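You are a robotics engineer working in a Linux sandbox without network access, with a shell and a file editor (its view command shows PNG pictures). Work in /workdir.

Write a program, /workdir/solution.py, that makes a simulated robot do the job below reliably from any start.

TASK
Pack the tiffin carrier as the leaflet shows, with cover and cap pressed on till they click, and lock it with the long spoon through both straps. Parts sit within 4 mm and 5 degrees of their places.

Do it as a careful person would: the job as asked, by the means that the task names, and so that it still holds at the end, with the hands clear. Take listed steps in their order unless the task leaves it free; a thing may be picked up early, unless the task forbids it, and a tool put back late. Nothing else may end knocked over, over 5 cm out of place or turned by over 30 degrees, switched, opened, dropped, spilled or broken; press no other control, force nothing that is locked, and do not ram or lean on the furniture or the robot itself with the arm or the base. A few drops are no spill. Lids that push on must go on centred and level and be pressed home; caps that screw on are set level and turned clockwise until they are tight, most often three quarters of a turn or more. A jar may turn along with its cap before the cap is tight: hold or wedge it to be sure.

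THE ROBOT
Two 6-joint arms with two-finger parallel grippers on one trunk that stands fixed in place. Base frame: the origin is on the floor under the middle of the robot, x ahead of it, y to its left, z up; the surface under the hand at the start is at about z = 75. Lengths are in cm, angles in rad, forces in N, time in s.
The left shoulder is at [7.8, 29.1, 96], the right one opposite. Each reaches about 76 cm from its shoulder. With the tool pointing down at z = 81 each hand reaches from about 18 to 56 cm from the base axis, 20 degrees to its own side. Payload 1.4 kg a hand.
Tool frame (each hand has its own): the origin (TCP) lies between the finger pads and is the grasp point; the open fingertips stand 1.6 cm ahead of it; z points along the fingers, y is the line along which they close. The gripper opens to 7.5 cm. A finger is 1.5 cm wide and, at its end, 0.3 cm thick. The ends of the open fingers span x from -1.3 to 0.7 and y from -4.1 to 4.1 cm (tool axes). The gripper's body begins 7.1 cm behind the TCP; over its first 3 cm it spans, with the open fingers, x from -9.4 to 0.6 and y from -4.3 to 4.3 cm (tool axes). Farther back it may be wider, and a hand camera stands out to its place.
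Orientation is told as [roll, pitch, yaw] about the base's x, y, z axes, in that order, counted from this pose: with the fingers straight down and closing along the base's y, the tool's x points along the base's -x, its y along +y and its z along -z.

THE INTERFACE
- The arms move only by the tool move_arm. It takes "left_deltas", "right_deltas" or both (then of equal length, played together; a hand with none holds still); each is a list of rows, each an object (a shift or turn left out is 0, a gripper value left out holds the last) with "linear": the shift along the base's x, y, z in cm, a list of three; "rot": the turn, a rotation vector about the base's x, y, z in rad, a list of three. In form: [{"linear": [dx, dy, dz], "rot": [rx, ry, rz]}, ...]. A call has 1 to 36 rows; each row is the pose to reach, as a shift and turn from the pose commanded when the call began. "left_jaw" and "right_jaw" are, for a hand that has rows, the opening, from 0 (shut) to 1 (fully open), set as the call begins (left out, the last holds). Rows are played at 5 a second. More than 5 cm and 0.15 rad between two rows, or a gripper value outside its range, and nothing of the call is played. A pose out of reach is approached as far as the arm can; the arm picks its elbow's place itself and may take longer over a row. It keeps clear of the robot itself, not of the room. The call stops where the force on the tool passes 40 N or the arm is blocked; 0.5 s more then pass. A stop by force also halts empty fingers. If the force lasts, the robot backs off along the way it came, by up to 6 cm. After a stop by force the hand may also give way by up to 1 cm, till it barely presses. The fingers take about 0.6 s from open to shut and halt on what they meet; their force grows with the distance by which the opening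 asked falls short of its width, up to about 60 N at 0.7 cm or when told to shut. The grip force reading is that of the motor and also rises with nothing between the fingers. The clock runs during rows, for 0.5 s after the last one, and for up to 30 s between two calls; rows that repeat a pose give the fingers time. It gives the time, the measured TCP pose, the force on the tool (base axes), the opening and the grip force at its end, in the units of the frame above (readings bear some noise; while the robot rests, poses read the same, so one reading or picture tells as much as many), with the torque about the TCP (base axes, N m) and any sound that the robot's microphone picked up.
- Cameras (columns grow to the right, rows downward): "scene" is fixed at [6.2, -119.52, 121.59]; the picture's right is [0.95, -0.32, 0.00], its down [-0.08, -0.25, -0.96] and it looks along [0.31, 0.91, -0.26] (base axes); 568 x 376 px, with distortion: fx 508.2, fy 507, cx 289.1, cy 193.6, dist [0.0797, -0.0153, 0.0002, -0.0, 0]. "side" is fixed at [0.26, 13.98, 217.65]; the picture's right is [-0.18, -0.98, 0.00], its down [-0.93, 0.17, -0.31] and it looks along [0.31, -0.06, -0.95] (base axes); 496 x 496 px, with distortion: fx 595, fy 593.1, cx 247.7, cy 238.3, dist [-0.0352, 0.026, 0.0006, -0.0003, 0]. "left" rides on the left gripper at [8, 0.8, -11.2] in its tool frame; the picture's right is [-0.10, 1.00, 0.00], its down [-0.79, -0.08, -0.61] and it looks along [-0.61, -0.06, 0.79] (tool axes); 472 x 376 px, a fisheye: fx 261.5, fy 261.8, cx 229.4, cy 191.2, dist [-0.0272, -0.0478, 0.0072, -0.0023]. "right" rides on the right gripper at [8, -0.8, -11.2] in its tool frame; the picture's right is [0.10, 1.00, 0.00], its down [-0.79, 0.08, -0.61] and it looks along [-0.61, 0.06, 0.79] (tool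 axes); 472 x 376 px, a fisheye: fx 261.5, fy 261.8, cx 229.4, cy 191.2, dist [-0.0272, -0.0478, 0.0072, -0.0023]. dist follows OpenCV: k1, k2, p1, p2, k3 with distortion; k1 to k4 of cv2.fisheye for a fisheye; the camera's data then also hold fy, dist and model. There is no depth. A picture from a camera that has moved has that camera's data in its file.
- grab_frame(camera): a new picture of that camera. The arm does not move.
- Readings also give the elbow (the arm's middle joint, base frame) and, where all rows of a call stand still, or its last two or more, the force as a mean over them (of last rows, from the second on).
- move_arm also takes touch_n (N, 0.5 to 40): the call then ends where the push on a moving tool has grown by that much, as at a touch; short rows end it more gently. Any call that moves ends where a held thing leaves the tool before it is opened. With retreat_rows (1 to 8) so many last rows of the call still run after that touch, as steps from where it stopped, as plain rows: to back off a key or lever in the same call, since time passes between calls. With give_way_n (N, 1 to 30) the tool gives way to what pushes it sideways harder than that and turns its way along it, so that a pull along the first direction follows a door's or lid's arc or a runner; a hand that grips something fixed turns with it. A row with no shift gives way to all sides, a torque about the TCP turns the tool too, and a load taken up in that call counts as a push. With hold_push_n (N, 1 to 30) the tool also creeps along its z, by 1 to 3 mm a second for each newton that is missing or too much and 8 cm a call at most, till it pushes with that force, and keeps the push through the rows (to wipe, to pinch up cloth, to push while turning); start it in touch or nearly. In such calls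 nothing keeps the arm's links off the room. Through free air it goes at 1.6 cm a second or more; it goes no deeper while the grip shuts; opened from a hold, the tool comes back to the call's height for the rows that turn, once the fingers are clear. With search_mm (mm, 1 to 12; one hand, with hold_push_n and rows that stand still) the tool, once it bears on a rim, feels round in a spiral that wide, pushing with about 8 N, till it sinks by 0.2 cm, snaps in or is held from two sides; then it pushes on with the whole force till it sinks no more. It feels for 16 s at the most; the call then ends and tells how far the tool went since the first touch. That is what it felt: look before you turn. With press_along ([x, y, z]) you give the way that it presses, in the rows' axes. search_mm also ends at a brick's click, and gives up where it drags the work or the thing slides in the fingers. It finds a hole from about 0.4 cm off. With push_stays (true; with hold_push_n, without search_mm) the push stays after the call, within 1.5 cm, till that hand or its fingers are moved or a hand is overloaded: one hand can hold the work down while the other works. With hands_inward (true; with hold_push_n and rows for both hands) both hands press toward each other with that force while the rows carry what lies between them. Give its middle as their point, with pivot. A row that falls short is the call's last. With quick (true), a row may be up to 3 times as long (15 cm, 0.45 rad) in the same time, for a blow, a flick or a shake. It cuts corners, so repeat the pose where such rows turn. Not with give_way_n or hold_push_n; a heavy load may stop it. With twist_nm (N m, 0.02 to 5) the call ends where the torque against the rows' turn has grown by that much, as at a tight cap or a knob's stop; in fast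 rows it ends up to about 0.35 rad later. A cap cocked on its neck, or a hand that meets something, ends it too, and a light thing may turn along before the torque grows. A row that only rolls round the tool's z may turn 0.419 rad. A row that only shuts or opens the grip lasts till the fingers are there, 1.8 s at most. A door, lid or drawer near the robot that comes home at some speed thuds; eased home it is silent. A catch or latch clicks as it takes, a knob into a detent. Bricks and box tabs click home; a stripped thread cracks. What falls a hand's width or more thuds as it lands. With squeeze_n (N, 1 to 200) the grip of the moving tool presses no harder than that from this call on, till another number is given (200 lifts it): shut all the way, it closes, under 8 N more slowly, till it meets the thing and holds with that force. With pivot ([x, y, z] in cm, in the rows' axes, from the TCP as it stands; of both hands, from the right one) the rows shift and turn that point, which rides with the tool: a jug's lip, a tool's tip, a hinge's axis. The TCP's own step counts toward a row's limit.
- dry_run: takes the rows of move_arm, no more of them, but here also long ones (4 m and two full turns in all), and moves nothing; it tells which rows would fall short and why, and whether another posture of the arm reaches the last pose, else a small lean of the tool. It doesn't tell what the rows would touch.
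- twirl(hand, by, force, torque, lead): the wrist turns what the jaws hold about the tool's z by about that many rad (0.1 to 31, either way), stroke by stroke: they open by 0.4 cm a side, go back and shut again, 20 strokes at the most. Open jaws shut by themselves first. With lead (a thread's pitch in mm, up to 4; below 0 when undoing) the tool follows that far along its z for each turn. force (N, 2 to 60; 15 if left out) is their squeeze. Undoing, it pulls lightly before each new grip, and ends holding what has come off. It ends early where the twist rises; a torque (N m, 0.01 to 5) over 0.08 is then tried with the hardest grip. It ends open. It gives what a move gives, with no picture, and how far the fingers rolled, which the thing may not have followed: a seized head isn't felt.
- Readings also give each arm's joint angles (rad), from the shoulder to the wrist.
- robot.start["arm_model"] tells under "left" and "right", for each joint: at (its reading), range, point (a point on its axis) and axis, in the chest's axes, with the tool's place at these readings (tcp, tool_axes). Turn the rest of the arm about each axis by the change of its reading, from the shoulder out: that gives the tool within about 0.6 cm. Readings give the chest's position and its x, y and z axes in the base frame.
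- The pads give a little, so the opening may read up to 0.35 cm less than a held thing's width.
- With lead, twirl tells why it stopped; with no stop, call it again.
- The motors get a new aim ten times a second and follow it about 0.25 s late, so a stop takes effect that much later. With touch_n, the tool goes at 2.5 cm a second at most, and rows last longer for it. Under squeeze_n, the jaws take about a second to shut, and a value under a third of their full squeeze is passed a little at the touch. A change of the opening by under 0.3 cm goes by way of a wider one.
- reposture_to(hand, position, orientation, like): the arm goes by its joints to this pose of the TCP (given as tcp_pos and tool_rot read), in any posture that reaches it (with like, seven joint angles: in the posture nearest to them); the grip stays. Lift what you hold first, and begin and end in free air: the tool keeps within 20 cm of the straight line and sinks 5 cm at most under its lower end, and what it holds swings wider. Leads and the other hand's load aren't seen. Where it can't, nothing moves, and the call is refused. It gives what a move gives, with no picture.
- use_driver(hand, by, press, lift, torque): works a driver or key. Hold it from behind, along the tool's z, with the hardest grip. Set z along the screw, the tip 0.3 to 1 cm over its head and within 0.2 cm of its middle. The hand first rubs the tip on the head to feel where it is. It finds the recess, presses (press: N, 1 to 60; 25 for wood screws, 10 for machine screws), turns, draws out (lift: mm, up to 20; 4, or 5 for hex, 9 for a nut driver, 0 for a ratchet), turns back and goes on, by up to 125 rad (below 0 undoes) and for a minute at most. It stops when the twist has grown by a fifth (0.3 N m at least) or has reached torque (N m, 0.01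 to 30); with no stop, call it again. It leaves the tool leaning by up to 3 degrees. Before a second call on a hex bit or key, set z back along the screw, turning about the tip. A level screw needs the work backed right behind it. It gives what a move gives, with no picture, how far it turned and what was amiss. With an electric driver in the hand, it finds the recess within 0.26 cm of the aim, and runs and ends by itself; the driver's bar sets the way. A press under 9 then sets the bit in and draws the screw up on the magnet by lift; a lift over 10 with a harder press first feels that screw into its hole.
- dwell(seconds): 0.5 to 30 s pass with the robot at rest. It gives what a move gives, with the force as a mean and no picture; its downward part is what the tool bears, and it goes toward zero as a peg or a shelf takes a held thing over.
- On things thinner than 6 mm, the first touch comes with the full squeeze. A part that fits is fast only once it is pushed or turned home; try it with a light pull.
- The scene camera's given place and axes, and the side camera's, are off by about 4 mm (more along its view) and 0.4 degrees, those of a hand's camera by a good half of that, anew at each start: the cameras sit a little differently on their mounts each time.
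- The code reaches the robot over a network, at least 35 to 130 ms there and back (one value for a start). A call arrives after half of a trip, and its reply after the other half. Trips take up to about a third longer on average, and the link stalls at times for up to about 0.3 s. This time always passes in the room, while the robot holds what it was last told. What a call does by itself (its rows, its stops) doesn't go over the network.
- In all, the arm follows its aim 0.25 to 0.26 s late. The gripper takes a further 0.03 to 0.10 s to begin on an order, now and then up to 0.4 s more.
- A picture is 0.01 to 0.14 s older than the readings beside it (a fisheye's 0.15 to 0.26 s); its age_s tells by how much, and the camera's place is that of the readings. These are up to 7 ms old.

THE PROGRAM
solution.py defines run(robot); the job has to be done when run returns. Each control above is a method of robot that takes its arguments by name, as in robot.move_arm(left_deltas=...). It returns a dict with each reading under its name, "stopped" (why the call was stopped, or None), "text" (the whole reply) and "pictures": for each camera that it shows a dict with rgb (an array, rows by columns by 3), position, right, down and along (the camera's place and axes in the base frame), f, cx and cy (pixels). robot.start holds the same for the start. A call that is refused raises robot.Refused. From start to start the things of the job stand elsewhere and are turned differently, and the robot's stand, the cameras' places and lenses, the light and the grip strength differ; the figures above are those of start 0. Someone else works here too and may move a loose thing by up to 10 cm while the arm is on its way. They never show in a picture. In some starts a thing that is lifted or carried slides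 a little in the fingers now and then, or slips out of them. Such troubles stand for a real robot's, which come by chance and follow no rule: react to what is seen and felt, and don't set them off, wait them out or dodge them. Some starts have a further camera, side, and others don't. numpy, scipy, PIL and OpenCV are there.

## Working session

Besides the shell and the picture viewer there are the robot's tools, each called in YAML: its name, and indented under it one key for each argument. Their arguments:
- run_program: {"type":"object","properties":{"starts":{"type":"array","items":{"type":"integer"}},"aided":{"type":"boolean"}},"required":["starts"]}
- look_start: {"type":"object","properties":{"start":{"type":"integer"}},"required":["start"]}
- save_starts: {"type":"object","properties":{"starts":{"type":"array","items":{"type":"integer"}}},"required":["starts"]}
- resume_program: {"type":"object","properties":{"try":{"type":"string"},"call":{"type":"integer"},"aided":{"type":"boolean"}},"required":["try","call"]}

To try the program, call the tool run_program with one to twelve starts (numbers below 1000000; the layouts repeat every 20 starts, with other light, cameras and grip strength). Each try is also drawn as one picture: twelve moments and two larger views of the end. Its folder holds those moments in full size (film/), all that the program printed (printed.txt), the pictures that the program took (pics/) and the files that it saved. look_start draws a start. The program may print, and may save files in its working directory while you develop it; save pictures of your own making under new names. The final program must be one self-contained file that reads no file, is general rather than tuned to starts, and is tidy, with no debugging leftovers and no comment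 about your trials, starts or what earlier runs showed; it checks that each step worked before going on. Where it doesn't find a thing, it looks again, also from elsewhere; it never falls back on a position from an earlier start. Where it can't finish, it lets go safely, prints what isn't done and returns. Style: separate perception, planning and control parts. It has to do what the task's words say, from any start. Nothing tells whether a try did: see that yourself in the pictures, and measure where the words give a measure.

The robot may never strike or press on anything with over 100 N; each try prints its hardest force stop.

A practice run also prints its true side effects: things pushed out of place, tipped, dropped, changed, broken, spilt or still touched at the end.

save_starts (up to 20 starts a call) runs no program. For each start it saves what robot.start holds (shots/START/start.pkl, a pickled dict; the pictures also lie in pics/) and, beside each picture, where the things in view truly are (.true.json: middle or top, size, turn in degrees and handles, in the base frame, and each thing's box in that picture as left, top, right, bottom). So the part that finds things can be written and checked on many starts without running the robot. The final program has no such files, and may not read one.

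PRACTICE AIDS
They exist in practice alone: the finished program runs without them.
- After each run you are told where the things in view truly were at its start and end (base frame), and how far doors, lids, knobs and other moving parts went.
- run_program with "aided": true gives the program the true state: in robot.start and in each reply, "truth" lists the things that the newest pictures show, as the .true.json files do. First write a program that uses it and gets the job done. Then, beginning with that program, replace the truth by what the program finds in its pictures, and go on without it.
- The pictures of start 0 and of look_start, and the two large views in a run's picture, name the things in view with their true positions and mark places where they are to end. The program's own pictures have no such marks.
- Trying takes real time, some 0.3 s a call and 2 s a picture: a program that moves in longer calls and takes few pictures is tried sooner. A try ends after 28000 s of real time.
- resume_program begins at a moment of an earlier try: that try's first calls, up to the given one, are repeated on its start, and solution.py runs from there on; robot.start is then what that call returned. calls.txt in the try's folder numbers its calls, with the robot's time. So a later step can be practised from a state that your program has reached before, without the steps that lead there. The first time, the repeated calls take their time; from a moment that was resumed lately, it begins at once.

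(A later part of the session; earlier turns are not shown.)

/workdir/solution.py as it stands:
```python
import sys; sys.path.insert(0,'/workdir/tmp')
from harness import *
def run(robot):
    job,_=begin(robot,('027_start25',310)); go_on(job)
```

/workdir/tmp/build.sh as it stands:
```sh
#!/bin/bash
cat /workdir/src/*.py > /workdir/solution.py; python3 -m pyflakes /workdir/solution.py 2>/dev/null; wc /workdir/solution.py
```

```bash
cd /workdir; tmp/build.sh; cat src/f_world.py src/m_watch.py
```

```text
  2665  16084 137830 /workdir/solution.py


# ======================================================================================
# Perception 3: one Kalman filter for the arms' hidden errors and the poses of all things.
# ======================================================================================

HANDS = ('left', 'right')


def spread_of(shift, rise, tilt, yaw):
    return np.diag(np.square([shift, shift, rise, tilt, tilt, yaw]))


class Posture:
    """What an arm reads at one moment, and the side from which each joint came."""

    def __init__(self, joints, side, opening, load=0.0):
        self.joints, self.side, self.opening, self.load = np.array(joints), np.array(side), opening, load


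class View:
    """A hand camera's picture with the postures of both arms."""

    def __init__(self, picture, postures):
        self.picture, self.hand, self.postures = picture, picture.camera, postures


class World:
    """Poses are kept in the axes of a parent: the room (None), a hand or another thing."""
    OFFSET, SAG, PLAY, DRIFT, MOUNT, BASE = (slice(6 * i, 6 * i + 6) for i in range(6))
    ERRORS = np.array([[0, 0, 0, 0, 0, 0], [0, 0.8, 1.0, 1.8, 4, 0], [-2.6, -1.0, -0.6, -0.4, -1.4, -0.4],
                       [0, 0, 0, 0, 0, 0], [0, 0, 0, -3, 0, 0], [0, 0, 0, 0, -15, 0]]).ravel() * 1e-3
    DOUBTS = np.array([[10, 10, 10, 35, 30, 42], [0, 0.7, 0.8, 2.5, 2.5, 2.5], [0.5, 0.5, 0.5, 0.6, 0.6, 0.6],
                       [0.8, 0.8, 1, 1.3, 1.3, 1.3], [170, 170, 200, 4, 4, 4], [1100, 800, 500, 5, 7, 0]]).ravel() * 1e-3
    FLOOR = spread_of(0.025, 0.04, 0.005, 0.004)

    def __init__(self, kinematics, mounts, postures):
        self.kinematics, self.mounts, self.postures = kinematics, mounts, dict(postures)
        self.errors = {hand: self.ERRORS.copy() for hand in HANDS}
        self.index = {hand: slice(36 * i, 36 * i + 36) for i, hand in enumerate(HANDS)}
        self.index.update({name: slice(72 + 6 * i, 78 + 6 * i) for i, name in enumerate(SHAPES)})
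        self.spread = np.diag(np.concatenate([self.DOUBTS, self.DOUBTS, np.zeros(6 * len(SHAPES))]) ** 2)
        self.local, self.parent = {}, {}
        for hand in HANDS:
            ahead = pose(kinematics[hand].base + (32, 0, -11), TOOL_DOWN)
            self.postures[hand] = Posture(kinematics[hand].solve(ahead), np.zeros(6), 0)
            self.tell(None, hand, ahead, (0.4, 0.4, 0.4, 1, 1, 1))
        self.postures = dict(postures)

    def copy(self):
        other = copy.copy(self)
        other.postures = dict(self.postures)
        other.errors = {hand: errors.copy() for hand, errors in self.errors.items()}
        other.spread, other.local, other.parent = self.spread.copy(), dict(self.local), dict(self.parent)
        return other

    def adopt(self, other):
        self.__dict__.update(other.__dict__)

    def assume(self, postures):
        """The arms are now in these postures; the unexplained part of their errors fades with the way gone."""
        for hand, posture in postures.items():
            way = np.linalg.norm(posture.joints - self.postures[hand].joints)
            kept = np.exp(-way / 0.4 - (0.08 if way > 1e-4 else 0))
            drift = np.arange(len(self.spread))[self.index[hand]][self.DRIFT]
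            self.errors[hand][self.DRIFT] *= kept
            self.spread[drift] *= kept
            self.spread[:, drift] *= kept
            self.spread[drift, drift] += (1 - kept ** 2) * self.DOUBTS[self.DRIFT] ** 2
            self.postures[hand] = posture

    def _causes(self, hand, posture):
        torques = self.kinematics[hand].weight_torques(posture.joints, posture.load)
        return np.hstack([np.eye(6), np.diag(torques), np.diag(posture.side), np.eye(6)])

    def joint_error(self, hand, posture=None):
        return self._causes(hand, posture or self.postures[hand]) @ self.errors[hand][:24]

    def true_joints(self, hand):
        return self.postures[hand].joints + self.joint_error(hand)

    def mount(self, hand):
        return twisted(self.mounts[hand], self.errors[hand][self.MOUNT])

    def stand(self, hand):
        """Carries poses from the axes of the arm's own model into the room."""
        foot = pose(self.kinematics[hand].base)
        return twisted(foot, self.errors[hand][self.BASE]) @ inverse(foot)

    def pose(self, name):
        """The pose in the room of a thing or a hand."""
        if name is None:
            return np.eye(4)
        if name in HANDS:
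            return self.stand(name) @ self.kinematics[name].tool(self.true_joints(name))
        return self.pose(self.parent[name]) @ self.local[name]

    def camera(self, hand):
        return self.pose(hand) @ self.mount(hand)

    def _slope(self, name):
        """How the twist of a pose follows from the filter's unknowns."""
        if name in self.local:
            slope = adjoint(inverse(self.local[name])) @ self._slope(self.parent[name])
            slope[:, self.index[name]] += np.eye(6)
            return slope
        slope = np.zeros((6, len(self.spread)))
        if name is not None:
            arm, joints, own = self.kinematics[name], self.true_joints(name), slope[:, self.index[name]]
            own[:, :24] = arm.jacobian(joints) @ self._causes(name, self.postures[name])
            own[:, self.BASE] = adjoint(inverse(arm.tool(joints)) @ pose(arm.base))
        return slope

    def _between(self, base, name):
        relative = inverse(self.pose(base)) @ self.pose(name)
        return relative, self._slope(name) - adjoint(inverse(relative)) @ self._slope(base)

    def between(self, base, name):
        """A thing's pose in the axes of another, with its covariance."""
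        relative, slope = self._between(base, name)
        return relative, slope @ self.spread @ slope.T

    def _from_camera(self, hand, name):
        relative, slope = self._between(hand, name)
        relative = inverse(self.mount(hand)) @ relative
        slope[:, self.index[hand]][:, self.MOUNT] -= adjoint(inverse(relative))
        return relative, slope

    def put(self, name, local, spread, parent=None):
        """Starts a thing afresh."""
        index = self.index[name]
        self.spread[index] = self.spread[:, index] = 0
        self.spread[index, index] = spread
        self.local[name], self.parent[name] = local, parent

    def turn_about(self, name, yaw):
        """Turns a thing's estimate about its own upright axis."""
        change, index = upright((0, 0, 0), yaw), self.index[name]
        lever = adjoint(inverse(change))
        self.local[name] = self.local[name] @ change
        self.spread[index] = lever @ self.spread[index]
        self.spread[:, index] = self.spread[:, index] @ lever.T

    def over_boards(self, points):
        """How far inside the nearest board's edge each point is."""
        inside = np.full(np.shape(points)[:-1], -np.inf)
        for board in BOARDS:
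            if board in self.local:
                off = np.abs(apply(inverse(self.local[board]), points)[..., :2]) - BOARD_HALF
                inside = np.maximum(inside, -np.linalg.norm(np.maximum(off, 0), axis=-1) - np.minimum(off.max(-1), 0))
        return inside

    def beyond_boards(self, points):
        """How far each point is beyond the far edges of the boards."""
        ends = np.array([apply(self.local[board], SHAPES[board].solids[0].points) for board in BOARDS])
        order = np.argsort(ends[:, :, 1].mean(1))
        return points[..., 0] - np.interp(points[..., 1], ends[order, :, 1].mean(1), ends[order, :, 0].max(1))

    def rest_pose(self, name, place):
        """How a thing would rest here; None where it may lean on a board's edge."""
        inside = self.over_boards(apply(place, X[None] * ([[-8], [7]] if name == 'spoon' else 0)))
        level = upright((*place[:2, 3], TABLE + BOARD * (inside.min() > 1.0)), yaw_of(place))
        if name in BOARDS or (name == 'frame' and inside.min() <= 1.0):
            return upright((*place[:2, 3], TABLE), yaw_of(place))
        if name == 'spoon' and place[2, 3] > TABLE + SPOON_REST - 0.45:
            return upright((*place[:2, 3], TABLE + SPOON_REST), yaw_of(place))
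        if inside.min() <= 1.0 and inside.max() >= -RADII[name] - 0.7:
            return None
        return level @ SPOON_LYING if name == 'spoon' else level

    def settle(self, name):
        """Takes in that a thing rests on the table or a board, unless it plainly does not."""
        place, spread = self.between(None, name)
        rest = self.rest_pose(name, place)
        if rest is not None and abs(rest[2, 3] - place[2, 3]) < 0.1 + 3 * np.sqrt(spread[2, 2]) and tilt_of(place) < 0.15:
            self.tell(None, name, rest, (9, 9, 0.03, 0.003, 0.003, 9))

    def lower(self, name, doubt):
        """A thing has dropped onto what is below it, within this many cm of straight down."""
        place = upright((*self.pose(name)[:2, 3], TABLE), yaw_of(self.pose(name)))
        rest = self.rest_pose(name, place)
        self.put(name, place if rest is None else rest, spread_of(doubt, doubt / 3, doubt / 10, doubt / 5))

    def topmost(self, name):
        """The highest of the parts that stand on a thing, or the thing itself."""
        return max([name] + [self.topmost(child) for child in self.children(name) if child != 'spoon'], key=lambda part: self.pose(part)[2, 3])

    def children(self, name):
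        return [child for child, parent in self.parent.items() if parent == name]

    def held(self):
        return [name for name, parent in self.parent.items() if parent in HANDS]

    def attach(self, name, parent):
        """From now on the thing rides with this parent."""
        relative, slope = self._between(parent, name)
        change = np.eye(len(self.spread))
        change[self.index[name]] = slope
        self.spread = change @ self.spread @ change.T
        self.local[name], self.parent[name] = relative, parent

    def shake(self, name, size):
        """The thing may have slid or rocked by about this many cm, in the fingers or on what it stands on."""
        if self.parent[name] in HANDS:
            lever = adjoint(inverse(self.local[name]))
            spread = lever @ spread_of(size, size, size / 4, size / 4) @ lever.T
        else:
            spread = spread_of(size, size / 3, size / 12, size / 5)
        self.spread[self.index[name], self.index[name]] += spread

    def _correct(self, slope, pull, shrink):
        cross = self.spread @ slope.T
        step = cross @ pull
        self.spread -= cross @ shrink @ cross.T
        self.spread = (self.spread + self.spread.T) / 2
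        for hand in HANDS:
            self.errors[hand] += step[self.index[hand]]
        for name in self.local:
            self.local[name] = twisted(self.local[name], step[self.index[name]])

    def tell(self, base, name, relative, doubts):
        """Takes in that a thing has this pose in the axes of another, each twist component within its doubt."""
        expected, slope = self._between(base, name)
        shrink = np.linalg.inv(slope @ self.spread @ slope.T + np.diag(np.square(doubts)))
        self._correct(slope, shrink @ twist_between(expected, relative), shrink)

    def hider(self, hand, but=None):
        """Tells which points, in the camera's axes, lie behind a gripper or a thing."""
        camera = self.camera(hand)
        blockers = [(Shape([], hand_solids(self.postures[h].opening)[:7 if h == hand else None]), self.pose(h)) for h in HANDS]
        blockers += [(SHAPES[name], self.pose(name)) for name in self.local if name != but and name not in BOARDS]

        def hidden(points):
            behind = np.zeros(len(points), bool)
            for shape, place in blockers:
                seen_from = inverse(place) @ camera
                behind |= shape.hides(apply(seen_from, points), seen_from[:3, 3], margin=0.2)
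            return behind
        return hidden

    def fit(self, view, name):
        """Fits a thing where the filter expects it; None if too little of it would be in sight."""
        expected, slope = self._from_camera(view.hand, name)
        margin = -250 if name in BOARDS else -70
        if expected[2, 3] < 0 or not view.picture.holds(view.picture.project(expected[:3, 3]), margin):
            return None
        spread = slope @ self.spread @ slope.T + self.FLOOR
        hidden = self.hider(view.hand, name)
        fit = fit_shape(view.picture, SHAPES[name], expected, spread, hidden)
        if fit is None or fit.count < 20:
            return None
        off = twist_between(expected, fit.relative)
        fit.surprise = float(off @ np.linalg.solve(spread, off))
        fit.likeness = view.picture.likeness(SHAPES[name], fit.relative, hidden)
        return fit

    def accept(self, view, name, fit):
        expected, slope = self._from_camera(view.hand, name)
        spread = slope @ self.spread @ slope.T + self.FLOOR
        pull = np.linalg.solve(spread, twist_between(expected, fit.relative))
        self._correct(slope, pull, np.linalg.solve(np.eye(6) + fit.information @ spread, fit.information))


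# ======================================================================================
# Control 3: keeping track of the things.
# ======================================================================================

SURVEY = [(24, 46, 103, 0.2, 0.12), (36, 38, 102, 0.0, 0.5), (26, 20, 103, 0.1, 0.1), (35, 10, 102, -0.15, 0.5), (27, 6, 102, -0.6, 0.15)]
HIDDEN = -1.0
SEARCH_ORDER = BOARDS + ('lid', 'cap', 'dal', 'rice', 'bread', 'cover', 'pot', 'frame', 'spoon')


def survey_pose(hand, x, y, z, yaw, lean):
    side = 1 if hand == 'left' else -1
    return pose((x, side * y, z), tool_axes(side * yaw, lean))


class Watch:
    def __init__(self, rig):
        self.rig, self.world, self.planner, self.finder = rig, rig.world, rig.planner, Finder(rig.world)
        self.lost, self.surveys = set(), 0

    def park(self, hand):
        target = survey_pose(hand, *SURVEY[0])
        if np.linalg.norm((self.world.pose(hand) - target)[:3, 3]) > 5:
            self.rig.travel(hand, target)

    def survey(self):
        """Views of the whole work place from high above it, each time from a little elsewhere."""
        views, shift = [], (0, 3, -3)[self.surveys % 3]
        self.surveys += 1
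        self.rig.sweep('right', survey_pose('right', *SURVEY[0]))
        for hand, stops in (('left', SURVEY[::-1]), ('right', SURVEY)):
            for x, y, z, yaw, lean in stops:
                self.rig.sweep(hand, survey_pose(hand, x + shift, y, z, yaw, lean + 0.03 * shift))
                views.append(self.rig.look(hand))
        return views

    def discover(self):
        views = []
        for _ in range(3):
            views += self.survey()
            for name in SEARCH_ORDER:
                if name not in self.world.local and not self.finder.find(name, views) and name in BOARDS:
                    break
            if len(self.world.local) == len(SEARCH_ORDER):
                self.planner.fixtures = apply(self.world.pose('spoon'), SPOON_RESTS)
                return
            self.rig.sweep('right', survey_pose('right', *SURVEY[0]))
        raise Trouble('not found: ' + ', '.join(name for name in SEARCH_ORDER if name not in self.world.local))

    def track(self, view, name):
        """Fits a thing, after the top tier if it is the frame, where it is expected or near there if that is plainly better.
        Returns the agreement of each part."""
        tiers = [part for part in EARED if self.world.parent[part] == name and part not in self.lost]
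        parts, best = tiers[-1:] + [name], None
        for size in (0, 0.25, 0.8):
            trial = self.world.copy()
            trial.shake(name, size)
            fits = [take_in(trial, view, part, GOOD) for part in parts]
            count = sum(fit.count for fit in fits if fit)
            value = sum(agreement(fit) * fit.count for fit in fits if fit) / max(count, 1)
            if best is None or (value > max(best[0], 0.68) and count > 0.7 * best[1]):
                best = value + 0.06 + 4 / max(count, 1), count, trial, fits
            if best[0] > (0.88 if tiers else 0.94) or self.world.parent[name] not in (None, *HANDS):
                break
        self.world.adopt(best[2])
        return {part: agreement(fit) if fit else HIDDEN for part, fit in zip(parts, best[3])}

    def observe(self, view, names):
        """Follows the named things closely and the others as far as they agree; returns the agreements of the named ones."""
        world, agreements = self.world, {}
        for name in names:
            if name not in agreements:
                agreements = {**self.track(view, name), **agreements}
        for name in [name for name in world.local if name not in agreements and name not in self.lost]:
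            fit = take_in(world, view, name, 0.7)
            if fit and fit.share() < 0.4 and fit.count > 60 and world.parent[name] is None and name not in BOARDS + ('frame',):
                if not self.finder.find(name, [view], world.pose(name)[:3, 3]):
                    self.lost.add(name)
        return [agreements[name] for name in names]

    def glance(self, hands, *names):
        """Looks with these hands; returns the best agreement of each named thing."""
        return dict(zip(names, np.max([self.observe(self.rig.look(hand), names) for hand in hands], 0)))

    def views_of(self, point, distance, count):
        """Views of a point from different sides, one after the other, by the nearer free hand first."""
        free = [hand for hand in HANDS if not self.world.children(hand)]
        for hand in sorted(free, key=lambda h: np.linalg.norm(self.world.kinematics[h].base - point)):
            if other_hand(hand) in free:
                self.park(other_hand(hand))
            for tool in self.planner.viewpoints(hand, point, distance, count):
                route = self.rig.plan(hand, tool)
                if route is not None:
                    self.rig.drive(hand, route)
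                    yield self.rig.look(hand)

    def locate(self, name):
        """Looks for a thing that is not where it was, first around there and then everywhere; tells whether it was found."""
        place, views = self.world.pose(name)[:3, 3], []
        high = name == 'frame' or self.finder.in_carrier(name, place)
        for view in self.views_of(place + Z * high * (TABLE + 6 - place[2]), 26, 3):
            views.append(view)
            self.observe(view, [])
            if len(views) > 1 and self.finder.find(name, views, place, dropped=True):
                self.observe(view, [name])
                return True
        if not self.world.held():
            for hand in HANDS:
                self.park(hand)
            views += self.survey()
        return self.finder.find(name, views, place, dropped=True) or self.finder.find(name, views, dropped=True)

    def catch_up(self):
        """Finds the lost things again, the frame first; the loose ones can wait while a hand is full."""
        for name in sorted(self.lost, key=lambda name: name != 'frame'):
            if name == 'frame' or not self.world.held():
                if not self.locate(name):
                    raise Trouble('the %s was not found' % name)
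                self.lost.discard(name)
                if name != 'frame' and self.world.pose(name)[2, 3] > TABLE + 0.1 and self.finder.in_carrier(name, self.world.pose(name)[:3, 3]):
                    self.world.attach(name, SEATS[name][0])
```

run_program:
  starts: [40,41]

```text
start 40: the program ran to its end; ended at 988 s after 511 calls; force stops 0; side effects: tf spoon on the floor; picture: runs/029_start40/film.png
truly, at the start (base frame, cm): carrier frame middle [47.6, 3.5, 82.6], turned -116.0 degrees; dal tin middle [33.0, 21.8, 77.8], turned -93.0 degrees; rice tin middle [32.0, -16.4, 77.8], turned -171.0 degrees; bread tin middle [32.5, 36.7, 77.8], turned 92.0 degrees; pickle pot middle [45.6, 44.7, 77.1], turned 26.0 degrees; carrier lid middle [33.6, -33.9, 77.8], turned 73.0 degrees; locking spoon middle [48.0, -21.5, 76.9], turned -90.0 degrees; dal cover middle [33.1, 2.6, 75.7], turned 23.0 degrees; pot cap middle [42.5, 33.5, 76.3], turned -20.0 degrees; first tiffin board middle [39.2, 29.5, 75.4], turned -93.0 degrees; second tiffin board middle [42.0, -23.5, 76.0], turned -90.0 degrees; tumbler middle [58.0, 19.5, 79.6], turned -90.0 degrees; teaspoon middle [54.5, 33.0, 75.7], turned -84.0 degrees
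truly, at the end (base frame, cm): carrier frame middle [45.2, -1.3, 82.6], turned 158.0 degrees; dal tin middle [45.1, -1.4, 77.4], turned -22.0 degrees; rice tin middle [45.1, -1.3, 81.4], turned 159.0 degrees; bread tin middle [45.1, -1.2, 85.4], turned 158.0 degrees; pickle pot middle [45.2, -1.2, 85.1], turned -144.0 degrees; carrier lid middle [45.2, -1.2, 89.4], turned 158.0 degrees; locking spoon middle [32.5, 14.7, 0.4], turned -81.0 degrees; dal cover middle [45.1, -1.4, 78.4], turned 31.0 degrees; pot cap middle [45.2, -1.2, 86.2], turned -133.0 degrees; holder cap middle [30.5, -48.4, 76.4], turned -49.0 degrees; toothpick holder middle [32.9, -46.1, 76.4], turned -46.0 degrees; curry plate middle [34.6, -61.7, 76.4], turned -50.0 degrees; first tiffin board middle [39.2, 29.5, 75.4], turned -93.0 degrees; jug lid middle [53.2, -70.2, 97.0], turned 28.0 degrees; second tiffin board middle [42.0, -23.5, 76.0], turned -90.0 degrees; water jug middle [51.0, -71.4, 85.9], turned 28.0 degrees
Taking it up again: the frame is not where it was
Taking it up again: the right hand fell short
Taking it up again: the carrier is not where it was
Taking it up again: no clear way for the right hand
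Taking it up again: no clear way for the right hand
Taking it up again: no clear way for the right hand
Taking it up again: no clear way for the right hand
Taking it up again: no clear way for the right hand
Taking it up again: no clear way for the right hand
Taking it up again: no clear way for the right hand
Taking it up again: no clear way for the right hand
Taking it up again: no clear way for the right hand
Taking it up again: no clear way for the right hand
Stopped: no clear way for the right hand
While letting go: no clear way for the right hand
While letting go: no clear way for the right hand
While letting go: no clear way for the right hand
Not done: spoon

start 41: the program ran to its end; ended at 1259 s after 704 calls; force stops 0; side effects: none; picture: runs/029_start41/film.png
truly, at the start (base frame, cm): carrier frame middle [44.0, -6.3, 82.6], turned 14.0 degrees; dal tin middle [40.1, 13.0, 77.8], turned -90.0 degrees; rice tin middle [36.5, -22.6, 77.8], turned 155.0 degrees; bread tin middle [37.9, 31.3, 77.8], turned 144.0 degrees; pickle pot middle [51.1, 27.9, 77.1], turned -116.0 degrees; carrier lid middle [38.9, -42.0, 77.8], turned -24.0 degrees; locking spoon middle [52.9, -31.0, 76.9], turned -87.0 degrees; dal cover middle [52.3, 12.5, 76.5], turned -90.0 degrees; pot cap middle [50.1, 37.7, 76.1], turned -169.0 degrees; first tiffin board middle [45.8, 21.0, 75.4], turned -90.0 degrees; second tiffin board middle [47.0, -33.2, 76.0], turned -87.0 degrees; teaspoon middle [59.5, 23.0, 75.7], turned -84.0 degrees; tumbler middle [63.0, 9.5, 79.6], turned -90.0 degrees
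truly, at the end (base frame, cm): carrier frame middle [36.6, -3.5, 82.6], turned -68.0 degrees; dal tin middle [36.5, -3.5, 77.4], turned -68.0 degrees; rice tin middle [36.5, -3.5, 81.4], turned -68.0 degrees; bread tin middle [36.5, -3.4, 85.4], turned 112.0 degrees; pickle pot middle [36.6, -3.4, 85.1], turned 161.0 degrees; carrier lid middle [36.6, -3.4, 89.4], turned 112.0 degrees; locking spoon middle [37.1, -4.6, 88.3], turned -68.0 degrees; dal cover middle [36.5, -3.5, 78.4], turned 22.0 degrees; pot cap middle [36.6, -3.4, 86.2], turned -57.0 degrees; holder cap middle [35.4, -58.4, 76.4], turned -49.0 degrees; toothpick holder middle [37.8, -56.1, 76.4], turned -46.0 degrees; second tiffin board middle [47.0, -33.2, 76.0], turned -87.0 degrees; curry plate middle [39.6, -71.7, 76.4], turned -50.0 degrees; first tiffin board middle [45.8, 21.0, 75.4], turned -90.0 degrees
Taking it up again: the rice does not go in
Taking it up again: the bread is not where it was
Taking it up again: the bread does not go in
Taking it up again: the bread does not go in
The carrier is packed and locked.
```

View /workdir/runs/029_start40/film.png

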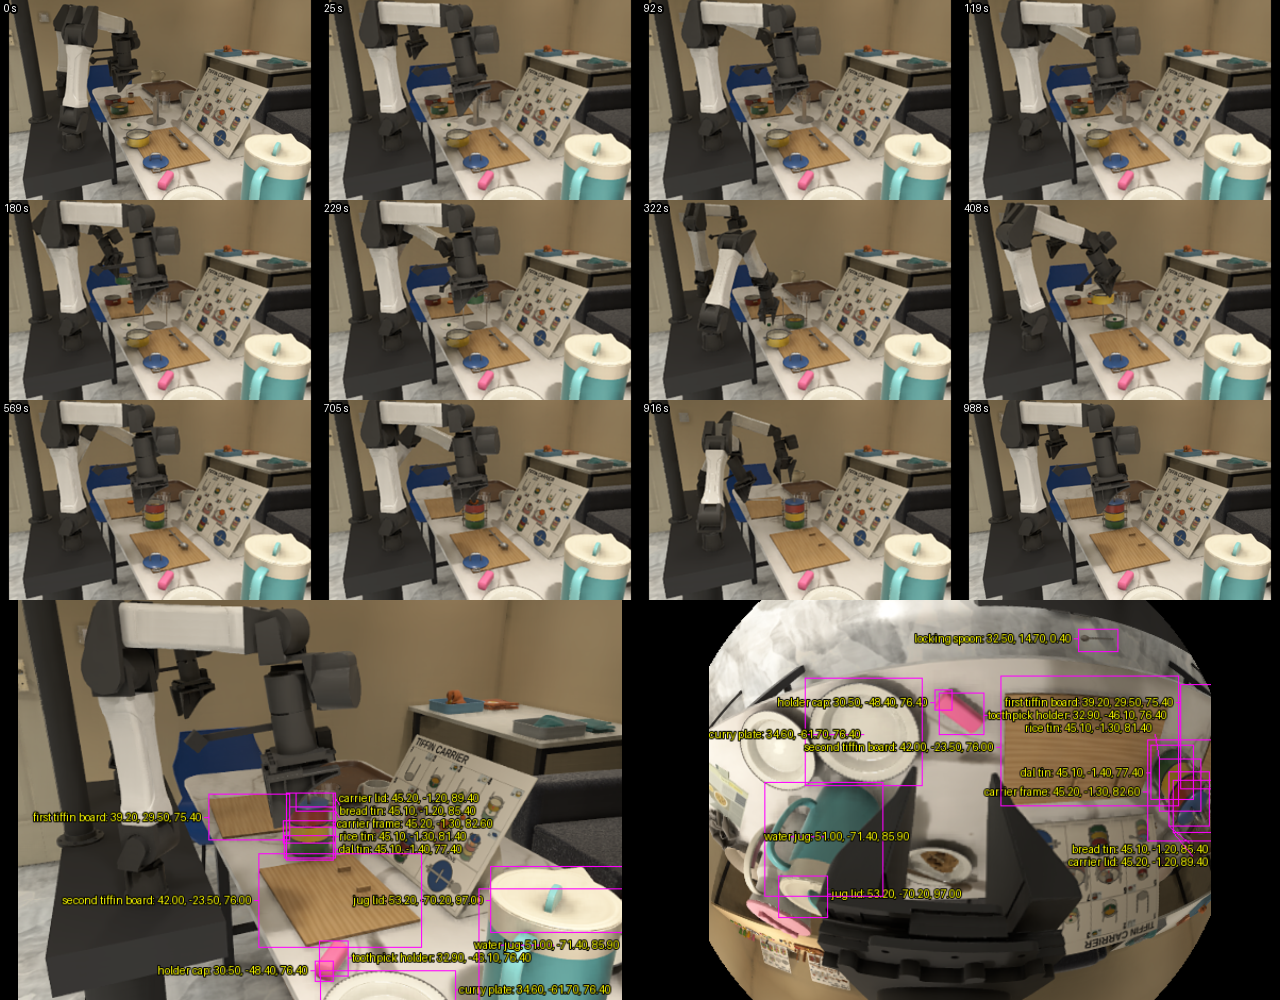

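```bash
cd /workdir; ls runs/029_start40; cat runs/029_start40/printed.txt | head -30; wc -l runs/029_start40/calls.txt; sed -n 380,520p runs/029_start40/calls.txt | cut -c1-200
```

```text
calls.txt
film
film.png
pics
printed.txt
solution.py
Taking it up again: the frame is not where it was
Taking it up again: the right hand fell short
Taking it up again: the carrier is not where it was
Taking it up again: no clear way for the right hand
Taking it up again: no clear way for the right hand
Taking it up again: no clear way for the right hand
Taking it up again: no clear way for the right hand
Taking it up again: no clear way for the right hand
Taking it up again: no clear way for the right hand
Taking it up again: no clear way for the right hand
Taking it up again: no clear way for the right hand
Taking it up again: no clear way for the right hand
Taking it up again: no clear way for the right hand
Stopped: no clear way for the right hand
While letting go: no clear way for the right hand
While letting go: no clear way for the right hand
While letting go: no clear way for the right hand
Not done: spoon
511 runs/029_start40/calls.txt
380 747.2 s move_arm
381 749.2 s move_arm
382 750.6 s move_arm
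383 750.8 s grab_frame
384 755.1 s move_arm
385 755.2 s grab_frame
386 755.6 s dry_run
387 761.8 s move_arm
388 761.9 s dry_run
389 767.5 s move_arm
390 767.5 s grab_frame
391 770.4 s move_arm
392 770.5 s grab_frame
393 772.4 s move_arm
394 774.2 s move_arm
395 776.6 s move_arm
396 779.2 s move_arm
397 780.8 s move_arm
398 784.0 s move_arm
399 784.0 s grab_frame
400 784.5 s dry_run
401 790.7 s move_arm
402 796.9 s move_arm
403 796.9 s grab_frame
404 799.3 s move_arm
405 799.4 s grab_frame
406 801.4 s move_arm
407 803.2 s move_arm
408 804.9 s move_arm
409 805.0 s grab_frame
410 808.5 s move_arm
411 808.6 s grab_frame
412 811.1 s move_arm
413 811.2 s grab_frame
414 814.0 s move_arm
415 814.0 s grab_frame
416 815.9 s move_arm
417 816.0 s grab_frame
418 820.6 s move_arm
419 820.7 s grab_frame
420 821.0 s dry_run
421 826.0 s move_arm
422 826.1 s grab_frame
423 828.4 s move_arm
424 828.5 s grab_frame
425 830.4 s move_arm
426 832.2 s move_arm
427 834.0 s move_arm
428 835.8 s move_arm
429 838.2 s move_arm
430 839.7 s move_arm
431 842.1 s move_arm
432 842.2 s grab_frame
433 842.6 s dry_run
434 848.4 s move_arm
435 854.2 s move_arm
436 860.1 s move_arm
437 865.9 s move_arm
438 866.1 s dry_run
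439 870.6 s move_arm
440 870.7 s grab_frame
441 871.1 s grab_frame
442 873.9 s move_arm
443 874.0 s grab_frame
444 874.4 s grab_frame
445 876.4 s move_arm
446 876.5 s grab_frame
447 876.9 s grab_frame
448 878.8 s move_arm
449 880.6 s move_arm
450 882.4 s move_arm
451 882.5 s grab_frame
452 882.9 s grab_frame
453 885.9 s move_arm
454 885.9 s grab_frame
455 886.3 s grab_frame
456 889.7 s move_arm
457 889.8 s grab_frame
458 890.2 s grab_frame
459 892.4 s move_arm
460 893.2 s reposture_to
461 894.6 s move_arm
462 900.0 s move_arm
463 901.4 s move_arm
464 901.6 s grab_frame
465 903.2 s move_arm
466 904.8 s move_arm
467 906.2 s move_arm
468 906.3 s dry_run
469 909.1 s move_arm
470 909.1 s grab_frame
471 910.6 s dry_run
472 912.0 s move_arm
473 913.4 s move_arm
474 915.1 s move_arm
475 916.5 s move_arm
476 918.4 s move_arm
477 919.7 s move_arm
478 921.6 s move_arm
479 922.9 s move_arm
480 924.9 s move_arm
481 926.2 s move_arm
482 928.0 s move_arm
483 929.4 s move_arm
484 931.3 s move_arm
485 932.7 s move_arm
486 934.4 s move_arm
487 935.8 s move_arm
488 937.6 s move_arm
489 939.0 s move_arm
490 940.8 s move_arm
491 942.2 s move_arm
492 944.0 s move_arm
493 945.4 s move_arm
494 947.2 s move_arm
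495 948.6 s move_arm
496 950.6 s move_arm
497 952.0 s move_arm
498 953.8 s move_arm
499 955.2 s move_arm
500 960.4 s move_arm
501 963.7 s move_arm
502 965.1 s move_arm
503 965.9 s reposture_to
504 967.3 s move_arm
505 968.7 s move_arm
506 971.2 s move_arm
507 971.4 s dry_run
508 977.0 s move_arm
509 977.1 s dry_run
510 982.5 s move_arm
511 987.9 s move_arm
```

```bash
cd /workdir; cat src/n_fitting.py src/l_rig.py src/k_arm.py
```

```text
# ======================================================================================
# Control 4: bringing a held part to its seat, by sight.
# ======================================================================================

class Fitting:
    STRIDE, SHORT, DEEP, TRIES = 3.5, 0.5, 0.9, 6
    FORCES = (7, 13, 20, 27)

    def __init__(self, watch, transfer):
        self.watch, self.rig, self.world = watch, watch.rig, watch.world
        self.name, self.hand, self.base = transfer.name, transfer.hand, SEATS[transfer.name][0]
        self.seat = inverse(self.world.pose(self.base)) @ transfer.goal
        self.way, self.length = unit(run_up(self.name)), float(np.linalg.norm(run_up(self.name)))
        self.eyes, self.allowance = [self.hand], np.zeros(3)

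    def aim(self, distance):
        """The tool's pose that has the part this far before its seat."""
        return self.world.pose(self.base) @ self.seat @ pose(self.way * distance + self.allowance) @ inverse(self.world.local[self.name])

    def stroke(self, start, end):
        return np.array([self.aim(distance) for distance in np.linspace(start, end, 18)])

    def misses(self, points):
        """How far some points of the part are from their places."""
        return apply(inverse(self.world.pose(self.base) @ self.seat) @ self.world.pose(self.name), points) - points

    def ahead(self, points=np.zeros((1, 3))):
        return float((self.misses(points) @ self.way).max())

    def on_the_way(self):
        miss = self.misses(np.zeros(3))
        return np.linalg.norm(miss - self.ahead() * self.way) < 1.5 and -1 < self.ahead() < self.length

    def look(self):
        seen = self.watch.glance(self.eyes, *dict.fromkeys((self.name, 'frame', self.base)))
        if HIDDEN < seen[self.name] <= GOOD:
            raise Trouble('the %s is not seen in the hand' % self.name)
        return max(seen['frame'], seen[self.base]) > GOOD

    def move(self, distance, speed=0.6):
        touching = distance < gates_of(self.name)[0][0]
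        stopped = self.rig.line(self.hand, self.aim(distance), speed, free=not touching)
        if stopped:
            raise Trouble(stopped)
        if touching:
            self.world.shake('frame', 0.04)
            self.world.shake(self.name, 0.04)
        self.look()

    def advance(self, distance):
        for step in np.linspace(self.ahead(), distance, int(abs(self.ahead() - distance) / self.STRIDE) + 2)[1:]:
            self.move(step)
            if self.ahead() > step + 1.0:
                raise Trouble('the %s is held up' % self.name)

    def pass_gate(self, gate, points):
        """Lines up before a narrow place and goes in; backs off and lines up again if the part is held up."""
        if self.ahead(points) < gate - 0.35:
            return
        if self.name == 'spoon':
            tolerances = (0.3, 0.1, 0.05, 0.06, 0.02, 0.02)
        else:
            tolerances = (0.06, 0.06, 0.3, 0.025, 0.025, 0.5) if self.name in ROUND else (0.05, 0.15, 0.3, 0.03, 0.02, 0.03)
        for _ in range(self.TRIES):
            self.advance(gate + self.SHORT)
            for _ in range(3):
                focus = self.world.local[self.name] @ pose(points.mean(0))
                onward = -(self.world.pose(self.name)[:3, :3] @ self.way)
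                if not self.rig.trim(self.hand, self.aim(gate + self.SHORT), focus, tolerances, onward):
                    break
                self.look()
            self.move(max(gate - self.DEEP, -0.3), 0.35)
            if self.ahead(points) < gate - 0.35:
                self.allowance = np.zeros(3)
                return
            miss = self.misses(points).mean(0)
            self.allowance = np.clip(self.allowance - (0.7 * miss + 0.04 * np.sign(miss)) * (1 - np.abs(self.way)), -0.3, 0.3)
        raise Trouble('the %s does not go in' % self.name)

    def press(self):
        """Presses ever harder till the part clicks, then eases off."""
        arm, centre = self.rig.arms[self.hand], self.world.local[self.name][:3, 3]
        for force in self.FORCES:
            if arm.clicked or self.rig.press(self.hand, force, centre):
                break
        if not arm.astray:
            self.rig.press(self.hand, 1.0, centre)
        if not arm.clicked:
            raise Trouble('the %s did not click' % self.name)

    def bring_in(self):
        rig, arm = self.rig, self.rig.arms[self.hand]
        if not self.on_the_way():
            rig.travel(self.hand, self.aim(self.length), None, (self.hand, self.stroke(self.length, 0)))
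            self.world.shake(self.name, 0.08)
            self.world.shake('frame', 0.04)
        if self.name == 'spoon':
            self.post_lookout()
        if not self.look():
            self.watch.lost.add('frame')
            raise Trouble('the carrier is not where it was')
        arm.clicked = False
        for gate, points in gates_of(self.name):
            self.pass_gate(gate, points)
        if self.ahead() > 1.0:
            self.advance(0.6)
        if self.name == 'spoon':
            for _ in range(self.TRIES):
                if abs(self.ahead()) > 0.12:
                    self.move(0, 0.35)
            return
        arm.bear(0.0)
        self.move(-0.3, 0.35)
        if self.ahead() > 0.35:
            raise Trouble('the %s does not go home' % self.name)
        if self.name in PRESSED:
            self.press()

    def withdraw(self):
        if self.on_the_way():
            self.rig.go(self.hand, self.world.pose(self.hand) @ self.world.local[self.name] @ pose(self.way * (self.length - self.ahead()))
                        @ inverse(self.world.local[self.name]), 0.6, free=False)

    def post_lookout(self):
        """Has the other hand's camera watch the slots from the side."""
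        world, planner, other = self.world, self.rig.planner, other_hand(self.hand)
        seat = world.pose(self.base) @ self.seat
        swept = np.vstack([planner.arm_points(self.hand) - seat[:3, 0] * gone for gone in np.linspace(0, self.ahead(), 4)])
        for _ in range(3):
            for tool in planner.viewpoints(other, seat[:3, 3], 21, 2, seat[:3, 0], swept):
                route = self.rig.plan(other, tool, 0.0, (self.hand, self.stroke(self.ahead(), -1.5)))
                if route is not None:
                    self.rig.drive(other, route)
                    self.eyes = [other, self.hand]
                    return


# ======================================================================================
# Control 2: moving the hands to true poses in the room, and looking.
# ======================================================================================

class Trouble(Exception):
    """A step did not go as planned and has to be taken up afresh."""


class Rig:
    SUBSETS = [list(joints) for count in (1, 2, 3, 4, 6) for joints in itertools.combinations(range(6), count)]

    def __init__(self, robot):
        self.robot = robot
        self.arms = {hand: Arm(robot, hand) for hand in HANDS}
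        mounts = {hand: inverse(arm.kinematics.tool(arm.joints)) @ Picture(hand, robot.start['pictures'][hand]).given
                  for hand, arm in self.arms.items()}
        self.world = World({hand: arm.kinematics for hand, arm in self.arms.items()}, mounts, self.postures())
        self.planner = Planner(self.world)

    def postures(self):
        return {hand: arm.posture() for hand, arm in self.arms.items()}

    def sync(self):
        self.world.assume(self.postures())

    def look(self, hand):
        picture = Picture(hand, self.robot.grab_frame(camera=hand)['pictures'][hand])
        arm = self.arms[hand]
        arm.joints = arm.kinematics.solve(picture.given @ inverse(self.world.mounts[hand]))
        self.sync()
        return View(picture, self.postures())

    def _links(self, hand, tools):
        """The joint angles, with their play but without the other errors, that bring the tool to true poses."""
        world, arm = self.world, self.arms[hand]
        joints = self.planner.joints(hand, tools)
        first, last = (world.joint_error(hand, Posture(at, np.zeros(6), 0, arm.load)) for at in (arm.joints, joints[-1]))
        return joints - first - np.linspace(0, 1, len(joints))[:, None] * (last - first)

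    def _follow(self, hand, links, **options):
        stopped = self.arms[hand].follow(links, self.world.errors[hand][World.PLAY], **options)
        self.sync()
        return stopped

    def play(self, hand, tools, speed, **options):
        """Moves through poses, the first of them the present one, at a speed in cm a row; returns why it stopped, or None."""
        links = self._links(hand, tools)
        effort = np.maximum(np.linalg.norm(np.diff(tools[:, :3, 3], axis=0), axis=1), 40 * np.linalg.norm(np.diff(links, axis=0), axis=1))
        way = np.append(0, np.cumsum(effort + 1e-9))
        parts = int(way[-1] / speed / 27) + 1
        rows = int(way[-1] / speed / parts) + 4
        pace = np.minimum(np.minimum(np.arange(rows) + 1, np.arange(rows)[::-1] + 1), 4)
        for part in range(parts):
            at = (part + np.cumsum(pace) / pace.sum()) * way[-1] / parts
            stopped = self._follow(hand, np.stack([np.interp(at, way, column) for column in links.T], -1), **options)
            if stopped:
                return stopped
        return None

    def line(self, hand, target, speed=1.5, **options):
        start = self.world.pose(hand)
        return self.play(hand, np.array([blend(start, target, s) for s in np.linspace(0, 1, 12)]), speed, **options)

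    def go(self, hand, target, speed=1.5, **options):
        stopped = self.line(hand, target, speed, **options)
        if stopped:
            raise Trouble(stopped)

    def sweep(self, hand, target):
        """Moves high above everything, where no route is needed."""
        start, end = (self.planner.joints(hand, tool) for tool in (self.world.pose(hand), target))
        self.play(hand, self.world.stand(hand) @ self.world.kinematics[hand].tool(np.linspace(start, end, 12)), 3.2)

    def steady(self, hand):
        if self.arms[hand].astray:
            self.arms[hand].recall()
            self.sync()

    def rehearse(self, *moves):
        """Asks the robot whether its arms would get through some moves (hand, poses), one after the other; bars the pose where not."""
        commands, steps, count = {hand: [arm.command] for hand, arm in self.arms.items()}, [], Arm.MOST_ROWS // len(moves)
        for mover, tools in moves:
            tools = tools[np.linspace(0, len(tools) - 1, count).astype(int)]
            steps += [(mover, tool) for tool in tools]
            for hand in HANDS:
                commands[hand] += list(self._links(hand, tools)) if hand == mover else commands[hand][-1:] * count
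        try:
            text = self.robot.dry_run(**{hand + '_deltas': self.arms[hand].rows(commands[hand][1:]) for hand, _ in moves})['text']
        except self.robot.Refused:
            return True
        rows = [int(row) for row in re.findall(r'fall short: row (\d+)', text)]
        if rows and 'other arm' not in text:
            self.planner.barred.append(steps[min(rows) - 1])
        elif rows:
            self.planner.barred.append(steps[min(min(rows), count) - 1])
        return not rows

    def plan(self, hand, target, opening=0.0, *further):
        """A route to a pose, if there is one that the robot can follow and that leaves room for some further moves."""
        self.steady(hand)
        for _ in range(4):
            tools = self.planner.route(hand, target, max(self.arms[hand].opening, opening))
            if tools is None or self.rehearse((hand, tools), *further):
                return tools
            if any(self.planner.room(mover, poses).min() < 0 for mover, poses in ((hand, target), *further)):
                break
        return None

    def drive(self, hand, tools, opening=None):
        stopped = self.play(hand, tools, 2.2 if self.arms[hand].load else 3.2, opening=opening)
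        if stopped:
            if 'held thing' not in stopped:
                self.planner.barred.append((hand, self.world.pose(hand)))
            raise Trouble(stopped)

    def travel(self, hand, target, opening=None, *further):
        tools = self.plan(hand, target, opening or 0.0, *further)
        if tools is None:
            self.planner.barred.append((hand, target))
            raise Trouble('no clear way for the %s hand' % hand)
        self.drive(hand, tools, opening)

    def grip(self, hand, opening, **options):
        stopped = self.arms[hand].grip(opening, **options)
        self.sync()
        return stopped

    def press(self, hand, force, point):
        stopped = self.arms[hand].press(force, point)
        self.sync()
        return stopped

    def offset(self, hand, target, focus):
        """The twist, at a pose that rides with the tool, that is still missing to a target."""
        return twist_between(self.world.pose(hand) @ focus, target @ focus)

    def trim(self, hand, target, focus, tolerances, onward, tries=10):
        """Sticking joints can't creep: backs off those that matter and brings them up again, from the side that suits the way onward.
        Tells whether the hand had to move."""
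        arm, world = self.arms[hand], self.world
        for attempt in range(tries + 1):
            miss = self.offset(hand, target, focus) / tolerances
            jacobian = arm.kinematics.jacobian(arm.joints)
            coming = np.linalg.solve(jacobian, np.append(world.pose(hand)[:3, :3].T @ onward, np.zeros(3)))
            slopes = adjoint(inverse(focus)) @ jacobian / np.array(tolerances)[:, None]
            best, steps = miss @ miss, None
            if best < 1 + 0.3 * attempt or attempt == tries:
                break
            for subset in self.SUBSETS:
                part = slopes[:, subset]
                step = np.linalg.solve(part.T @ part + np.eye(len(subset)) / 0.05 ** 2, part.T @ miss)
                cost = np.square(miss - part @ step).sum() + 0.3 * np.square(part * Friction.SCATTER[subset]).sum()
                if cost < best:
                    best, steps = cost, np.zeros(6)
                    steps[subset] = step
            if steps is None:
                break
            sides = np.where(np.abs(coming) > 0.004, np.sign(coming), np.where(np.abs(steps) > 0.009, np.sign(steps), arm.side + (arm.side == 0)))
            goal = arm.joints + world.errors[hand][World.PLAY] * arm.side + steps
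            back = np.where(steps == 0, 0, np.where(steps * sides > 0.009, steps, 0.011 * sides))
            stopped = self._follow(hand, [goal - share * back for share in (1, 1, 0.6, 0.3, 0)])
            if stopped:
                raise Trouble(stopped)
        return attempt > 0


# ======================================================================================
# Control 1: an arm that follows joint paths in spite of its friction.
# ======================================================================================

class Friction:
    """A moving joint stops short of its command by a load's share plus a drag against its way."""
    SCATTER = np.array([2.0, 2.8, 3.2, 3.0, 3.0, 2.5]) * 1e-3

    def __init__(self):
        self.terms = np.array([[0, 0, 0, 0, 0, 0], [5, 13, 11, 8.5, 7, 7.5]]).T * 1e-3
        self.spread = np.tile(np.diag([3e-3, 2.5e-3]) ** 2, (6, 1, 1))

    def lag(self, side):
        return self.terms[:, 0] + side * self.terms[:, 1]

    def doubt(self, load, drag=0.0):
        self.spread[:, 0, 0] += np.square(load)
        self.spread[:, 1, 1] += np.square(drag)

    def learn(self, lag, side, moved):
        for j in np.flatnonzero(moved):
            row = np.array([1.0, side[j]])
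            variance = row @ self.spread[j] @ row + self.SCATTER[j] ** 2
            gain = self.spread[j] @ row / variance
            self.terms[j] += gain * np.clip(lag[j] - row @ self.terms[j], -3 * np.sqrt(variance), 3 * np.sqrt(variance))
            self.spread[j] -= np.outer(gain, row @ self.spread[j])


class Arm:
    MOST_ROWS, FULL_OPENING, STILL = 36, 7.5, 0.002
    STIFFNESS = np.array([80, 80, 80, 10, 10, 10.0])

    def __init__(self, robot, hand):
        self.robot, self.hand = robot, hand
        self.kinematics = Kinematics(robot.start, hand)
        self.friction = Friction()
        self.side, self.bend, self.astray, self.clicked = np.zeros(6), np.zeros(6), False, False
        self.load, self.load_centre = 0.0, np.zeros(3)
        self.read(robot.start)
        self.command = self.joints.copy()

    def read(self, reply):
        def value(name):
            return reply[self.hand + '_' + name]
        self.reading = value('tcp_pos'), value('tool_rot'), value('joint angles')
        axes = Rotation.from_euler('xyz', value('tool_rot')).as_matrix() @ TOOL_DOWN
        self.joints = self.kinematics.solve(pose(value('tcp_pos'), axes))
        self.opening, self.force = float(value('opening')), np.array(value('force'), float)

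    def posture(self):
        return Posture(self.joints, self.side, self.opening, self.load)

    def rows(self, commands):
        """Rows for joint commands; their turns run on beyond half a turn without a jump."""
        start, turned, rows = self.kinematics.tool(self.command), np.zeros(3), []
        for tool in self.kinematics.tool(np.array(commands)):
            short = turn_of(tool[:3, :3] @ start[:3, :3].T)
            turned = min(short, short - 2 * np.pi * unit(short), key=lambda way: np.linalg.norm(way - turned))
            rows.append({'linear': (tool[:3, 3] - start[:3, 3]).tolist(), 'rot': turned.tolist()})
        return rows

    def divided(self, commands):
        """The commands, with more put in where a step would be too long for one row."""
        for before, after in zip([self.command] + commands[:-1], commands):
            step = twist_between(*self.kinematics.tool(np.array([before, after])))
            yield from np.linspace(before, after, int(max(np.linalg.norm(step[:3]) / 4.6, np.linalg.norm(step[3:]) / 0.14)) + 2)[1:]

    def send(self, commands, opening=None, **options):
        """Plays joint commands, one a row; returns why it stopped early, or None."""
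        commands = list(self.divided(commands))[:self.MOST_ROWS]
        options[self.hand + '_deltas'] = self.rows(commands)
        if opening is not None:
            options[self.hand + '_jaw'] = float(np.clip(opening / self.FULL_OPENING, 0, 1))
        try:
            reply = self.robot.move_arm(**options)
        except self.robot.Refused as refusal:
            self.astray = True
            return str(refusal)
        self.read(reply)
        self.command = np.array(commands[-1])
        self.clicked |= bool(re.search(r'heard:.*(snap|click)', reply['text']))
        stopped = reply.get('stopped') or ('out of reach' in reply['text'] and 'the %s hand fell short' % self.hand)
        if stopped:
            self.command, self.bend, self.astray = self.joints.copy(), np.zeros(6), True
            self.friction.doubt(0.008)
        return stopped or None

    def lead_for(self, joints, force, point):
        """How far the commands must lead the soft joints for an upward force (N) at a point of the tool."""
        tool, points, axes = self.kinematics.chain(joints)
        return 0.01 * force * np.cross(axes, apply(tool, point) - points)[:, 2] / self.STIFFNESS

    def follow(self, path, play, free=True, **options):
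        """Leads each joint by its lag, play and load, so that the links follow the path. In free air the lags are learnt."""
        before, farthest = self.joints, self.joints + play * self.side
        command, commands, run = self.command - self.bend, [], np.zeros(6)
        for links in path:
            step = links - farthest
            moving = (np.abs(step) > self.STILL) | ((step * self.side > 0) & (run > 0))
            run = np.where(moving, np.where(step * self.side > 0, run, 0) + np.abs(step), run)
            self.side = np.where(moving, np.sign(step), self.side)
            farthest = np.where(moving, links, farthest)
            command = np.where(moving, links - play * self.side + self.friction.lag(self.side), command)
            self.bend = self.lead_for(links, 9.81 * self.load, self.load_centre)
            commands.append(command + self.bend)
        stopped = self.send(commands + commands[-1:], **options)
        travel = min(1.0, float(np.linalg.norm(self.joints - before)))
        self.friction.doubt(2.5e-3 * np.sqrt(travel) + 2e-4, 1e-3 * np.sqrt(travel))
        if free and not stopped:
            self.friction.learn(command - self.joints, self.side, run > 0.007)
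        return stopped

    def grip(self, opening, rows=4, **options):
        return self.send([self.command] * rows, opening, **options)

    def press(self, force, point):
        """Stays in place and presses down with a force (N) at a point of the tool."""
        bend = self.lead_for(self.joints, -force, point)
        commands = list(np.linspace(self.command, self.command + bend - self.bend, 7)[1:])
        self.bend = bend
        return self.send(commands + commands[-1:])

    def bear(self, load, centre=(0, 0, 0)):
        """From now on the hand carries this mass (kg), with its centre at this point of the tool."""
        self.friction.doubt(0.3 * self.lead_for(self.joints, 9.81 * (load - self.load), centre))
        self.load, self.load_centre = load, np.array(centre, float)

    def recall(self):
        """After a stop the commanded pose is unknown; this sets it to where the arm is."""
        position, orientation, like = self.reading
        joints, self.astray = self.joints.copy(), False
        try:
            self.read(self.robot.reposture_to(hand=self.hand, position=position, orientation=orientation, like=like))
        except self.robot.Refused:
            return
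        self.command, self.bend = joints, np.zeros(6)
        self.friction.terms[:, 0] = 0
        self.friction.doubt(0.004)
```

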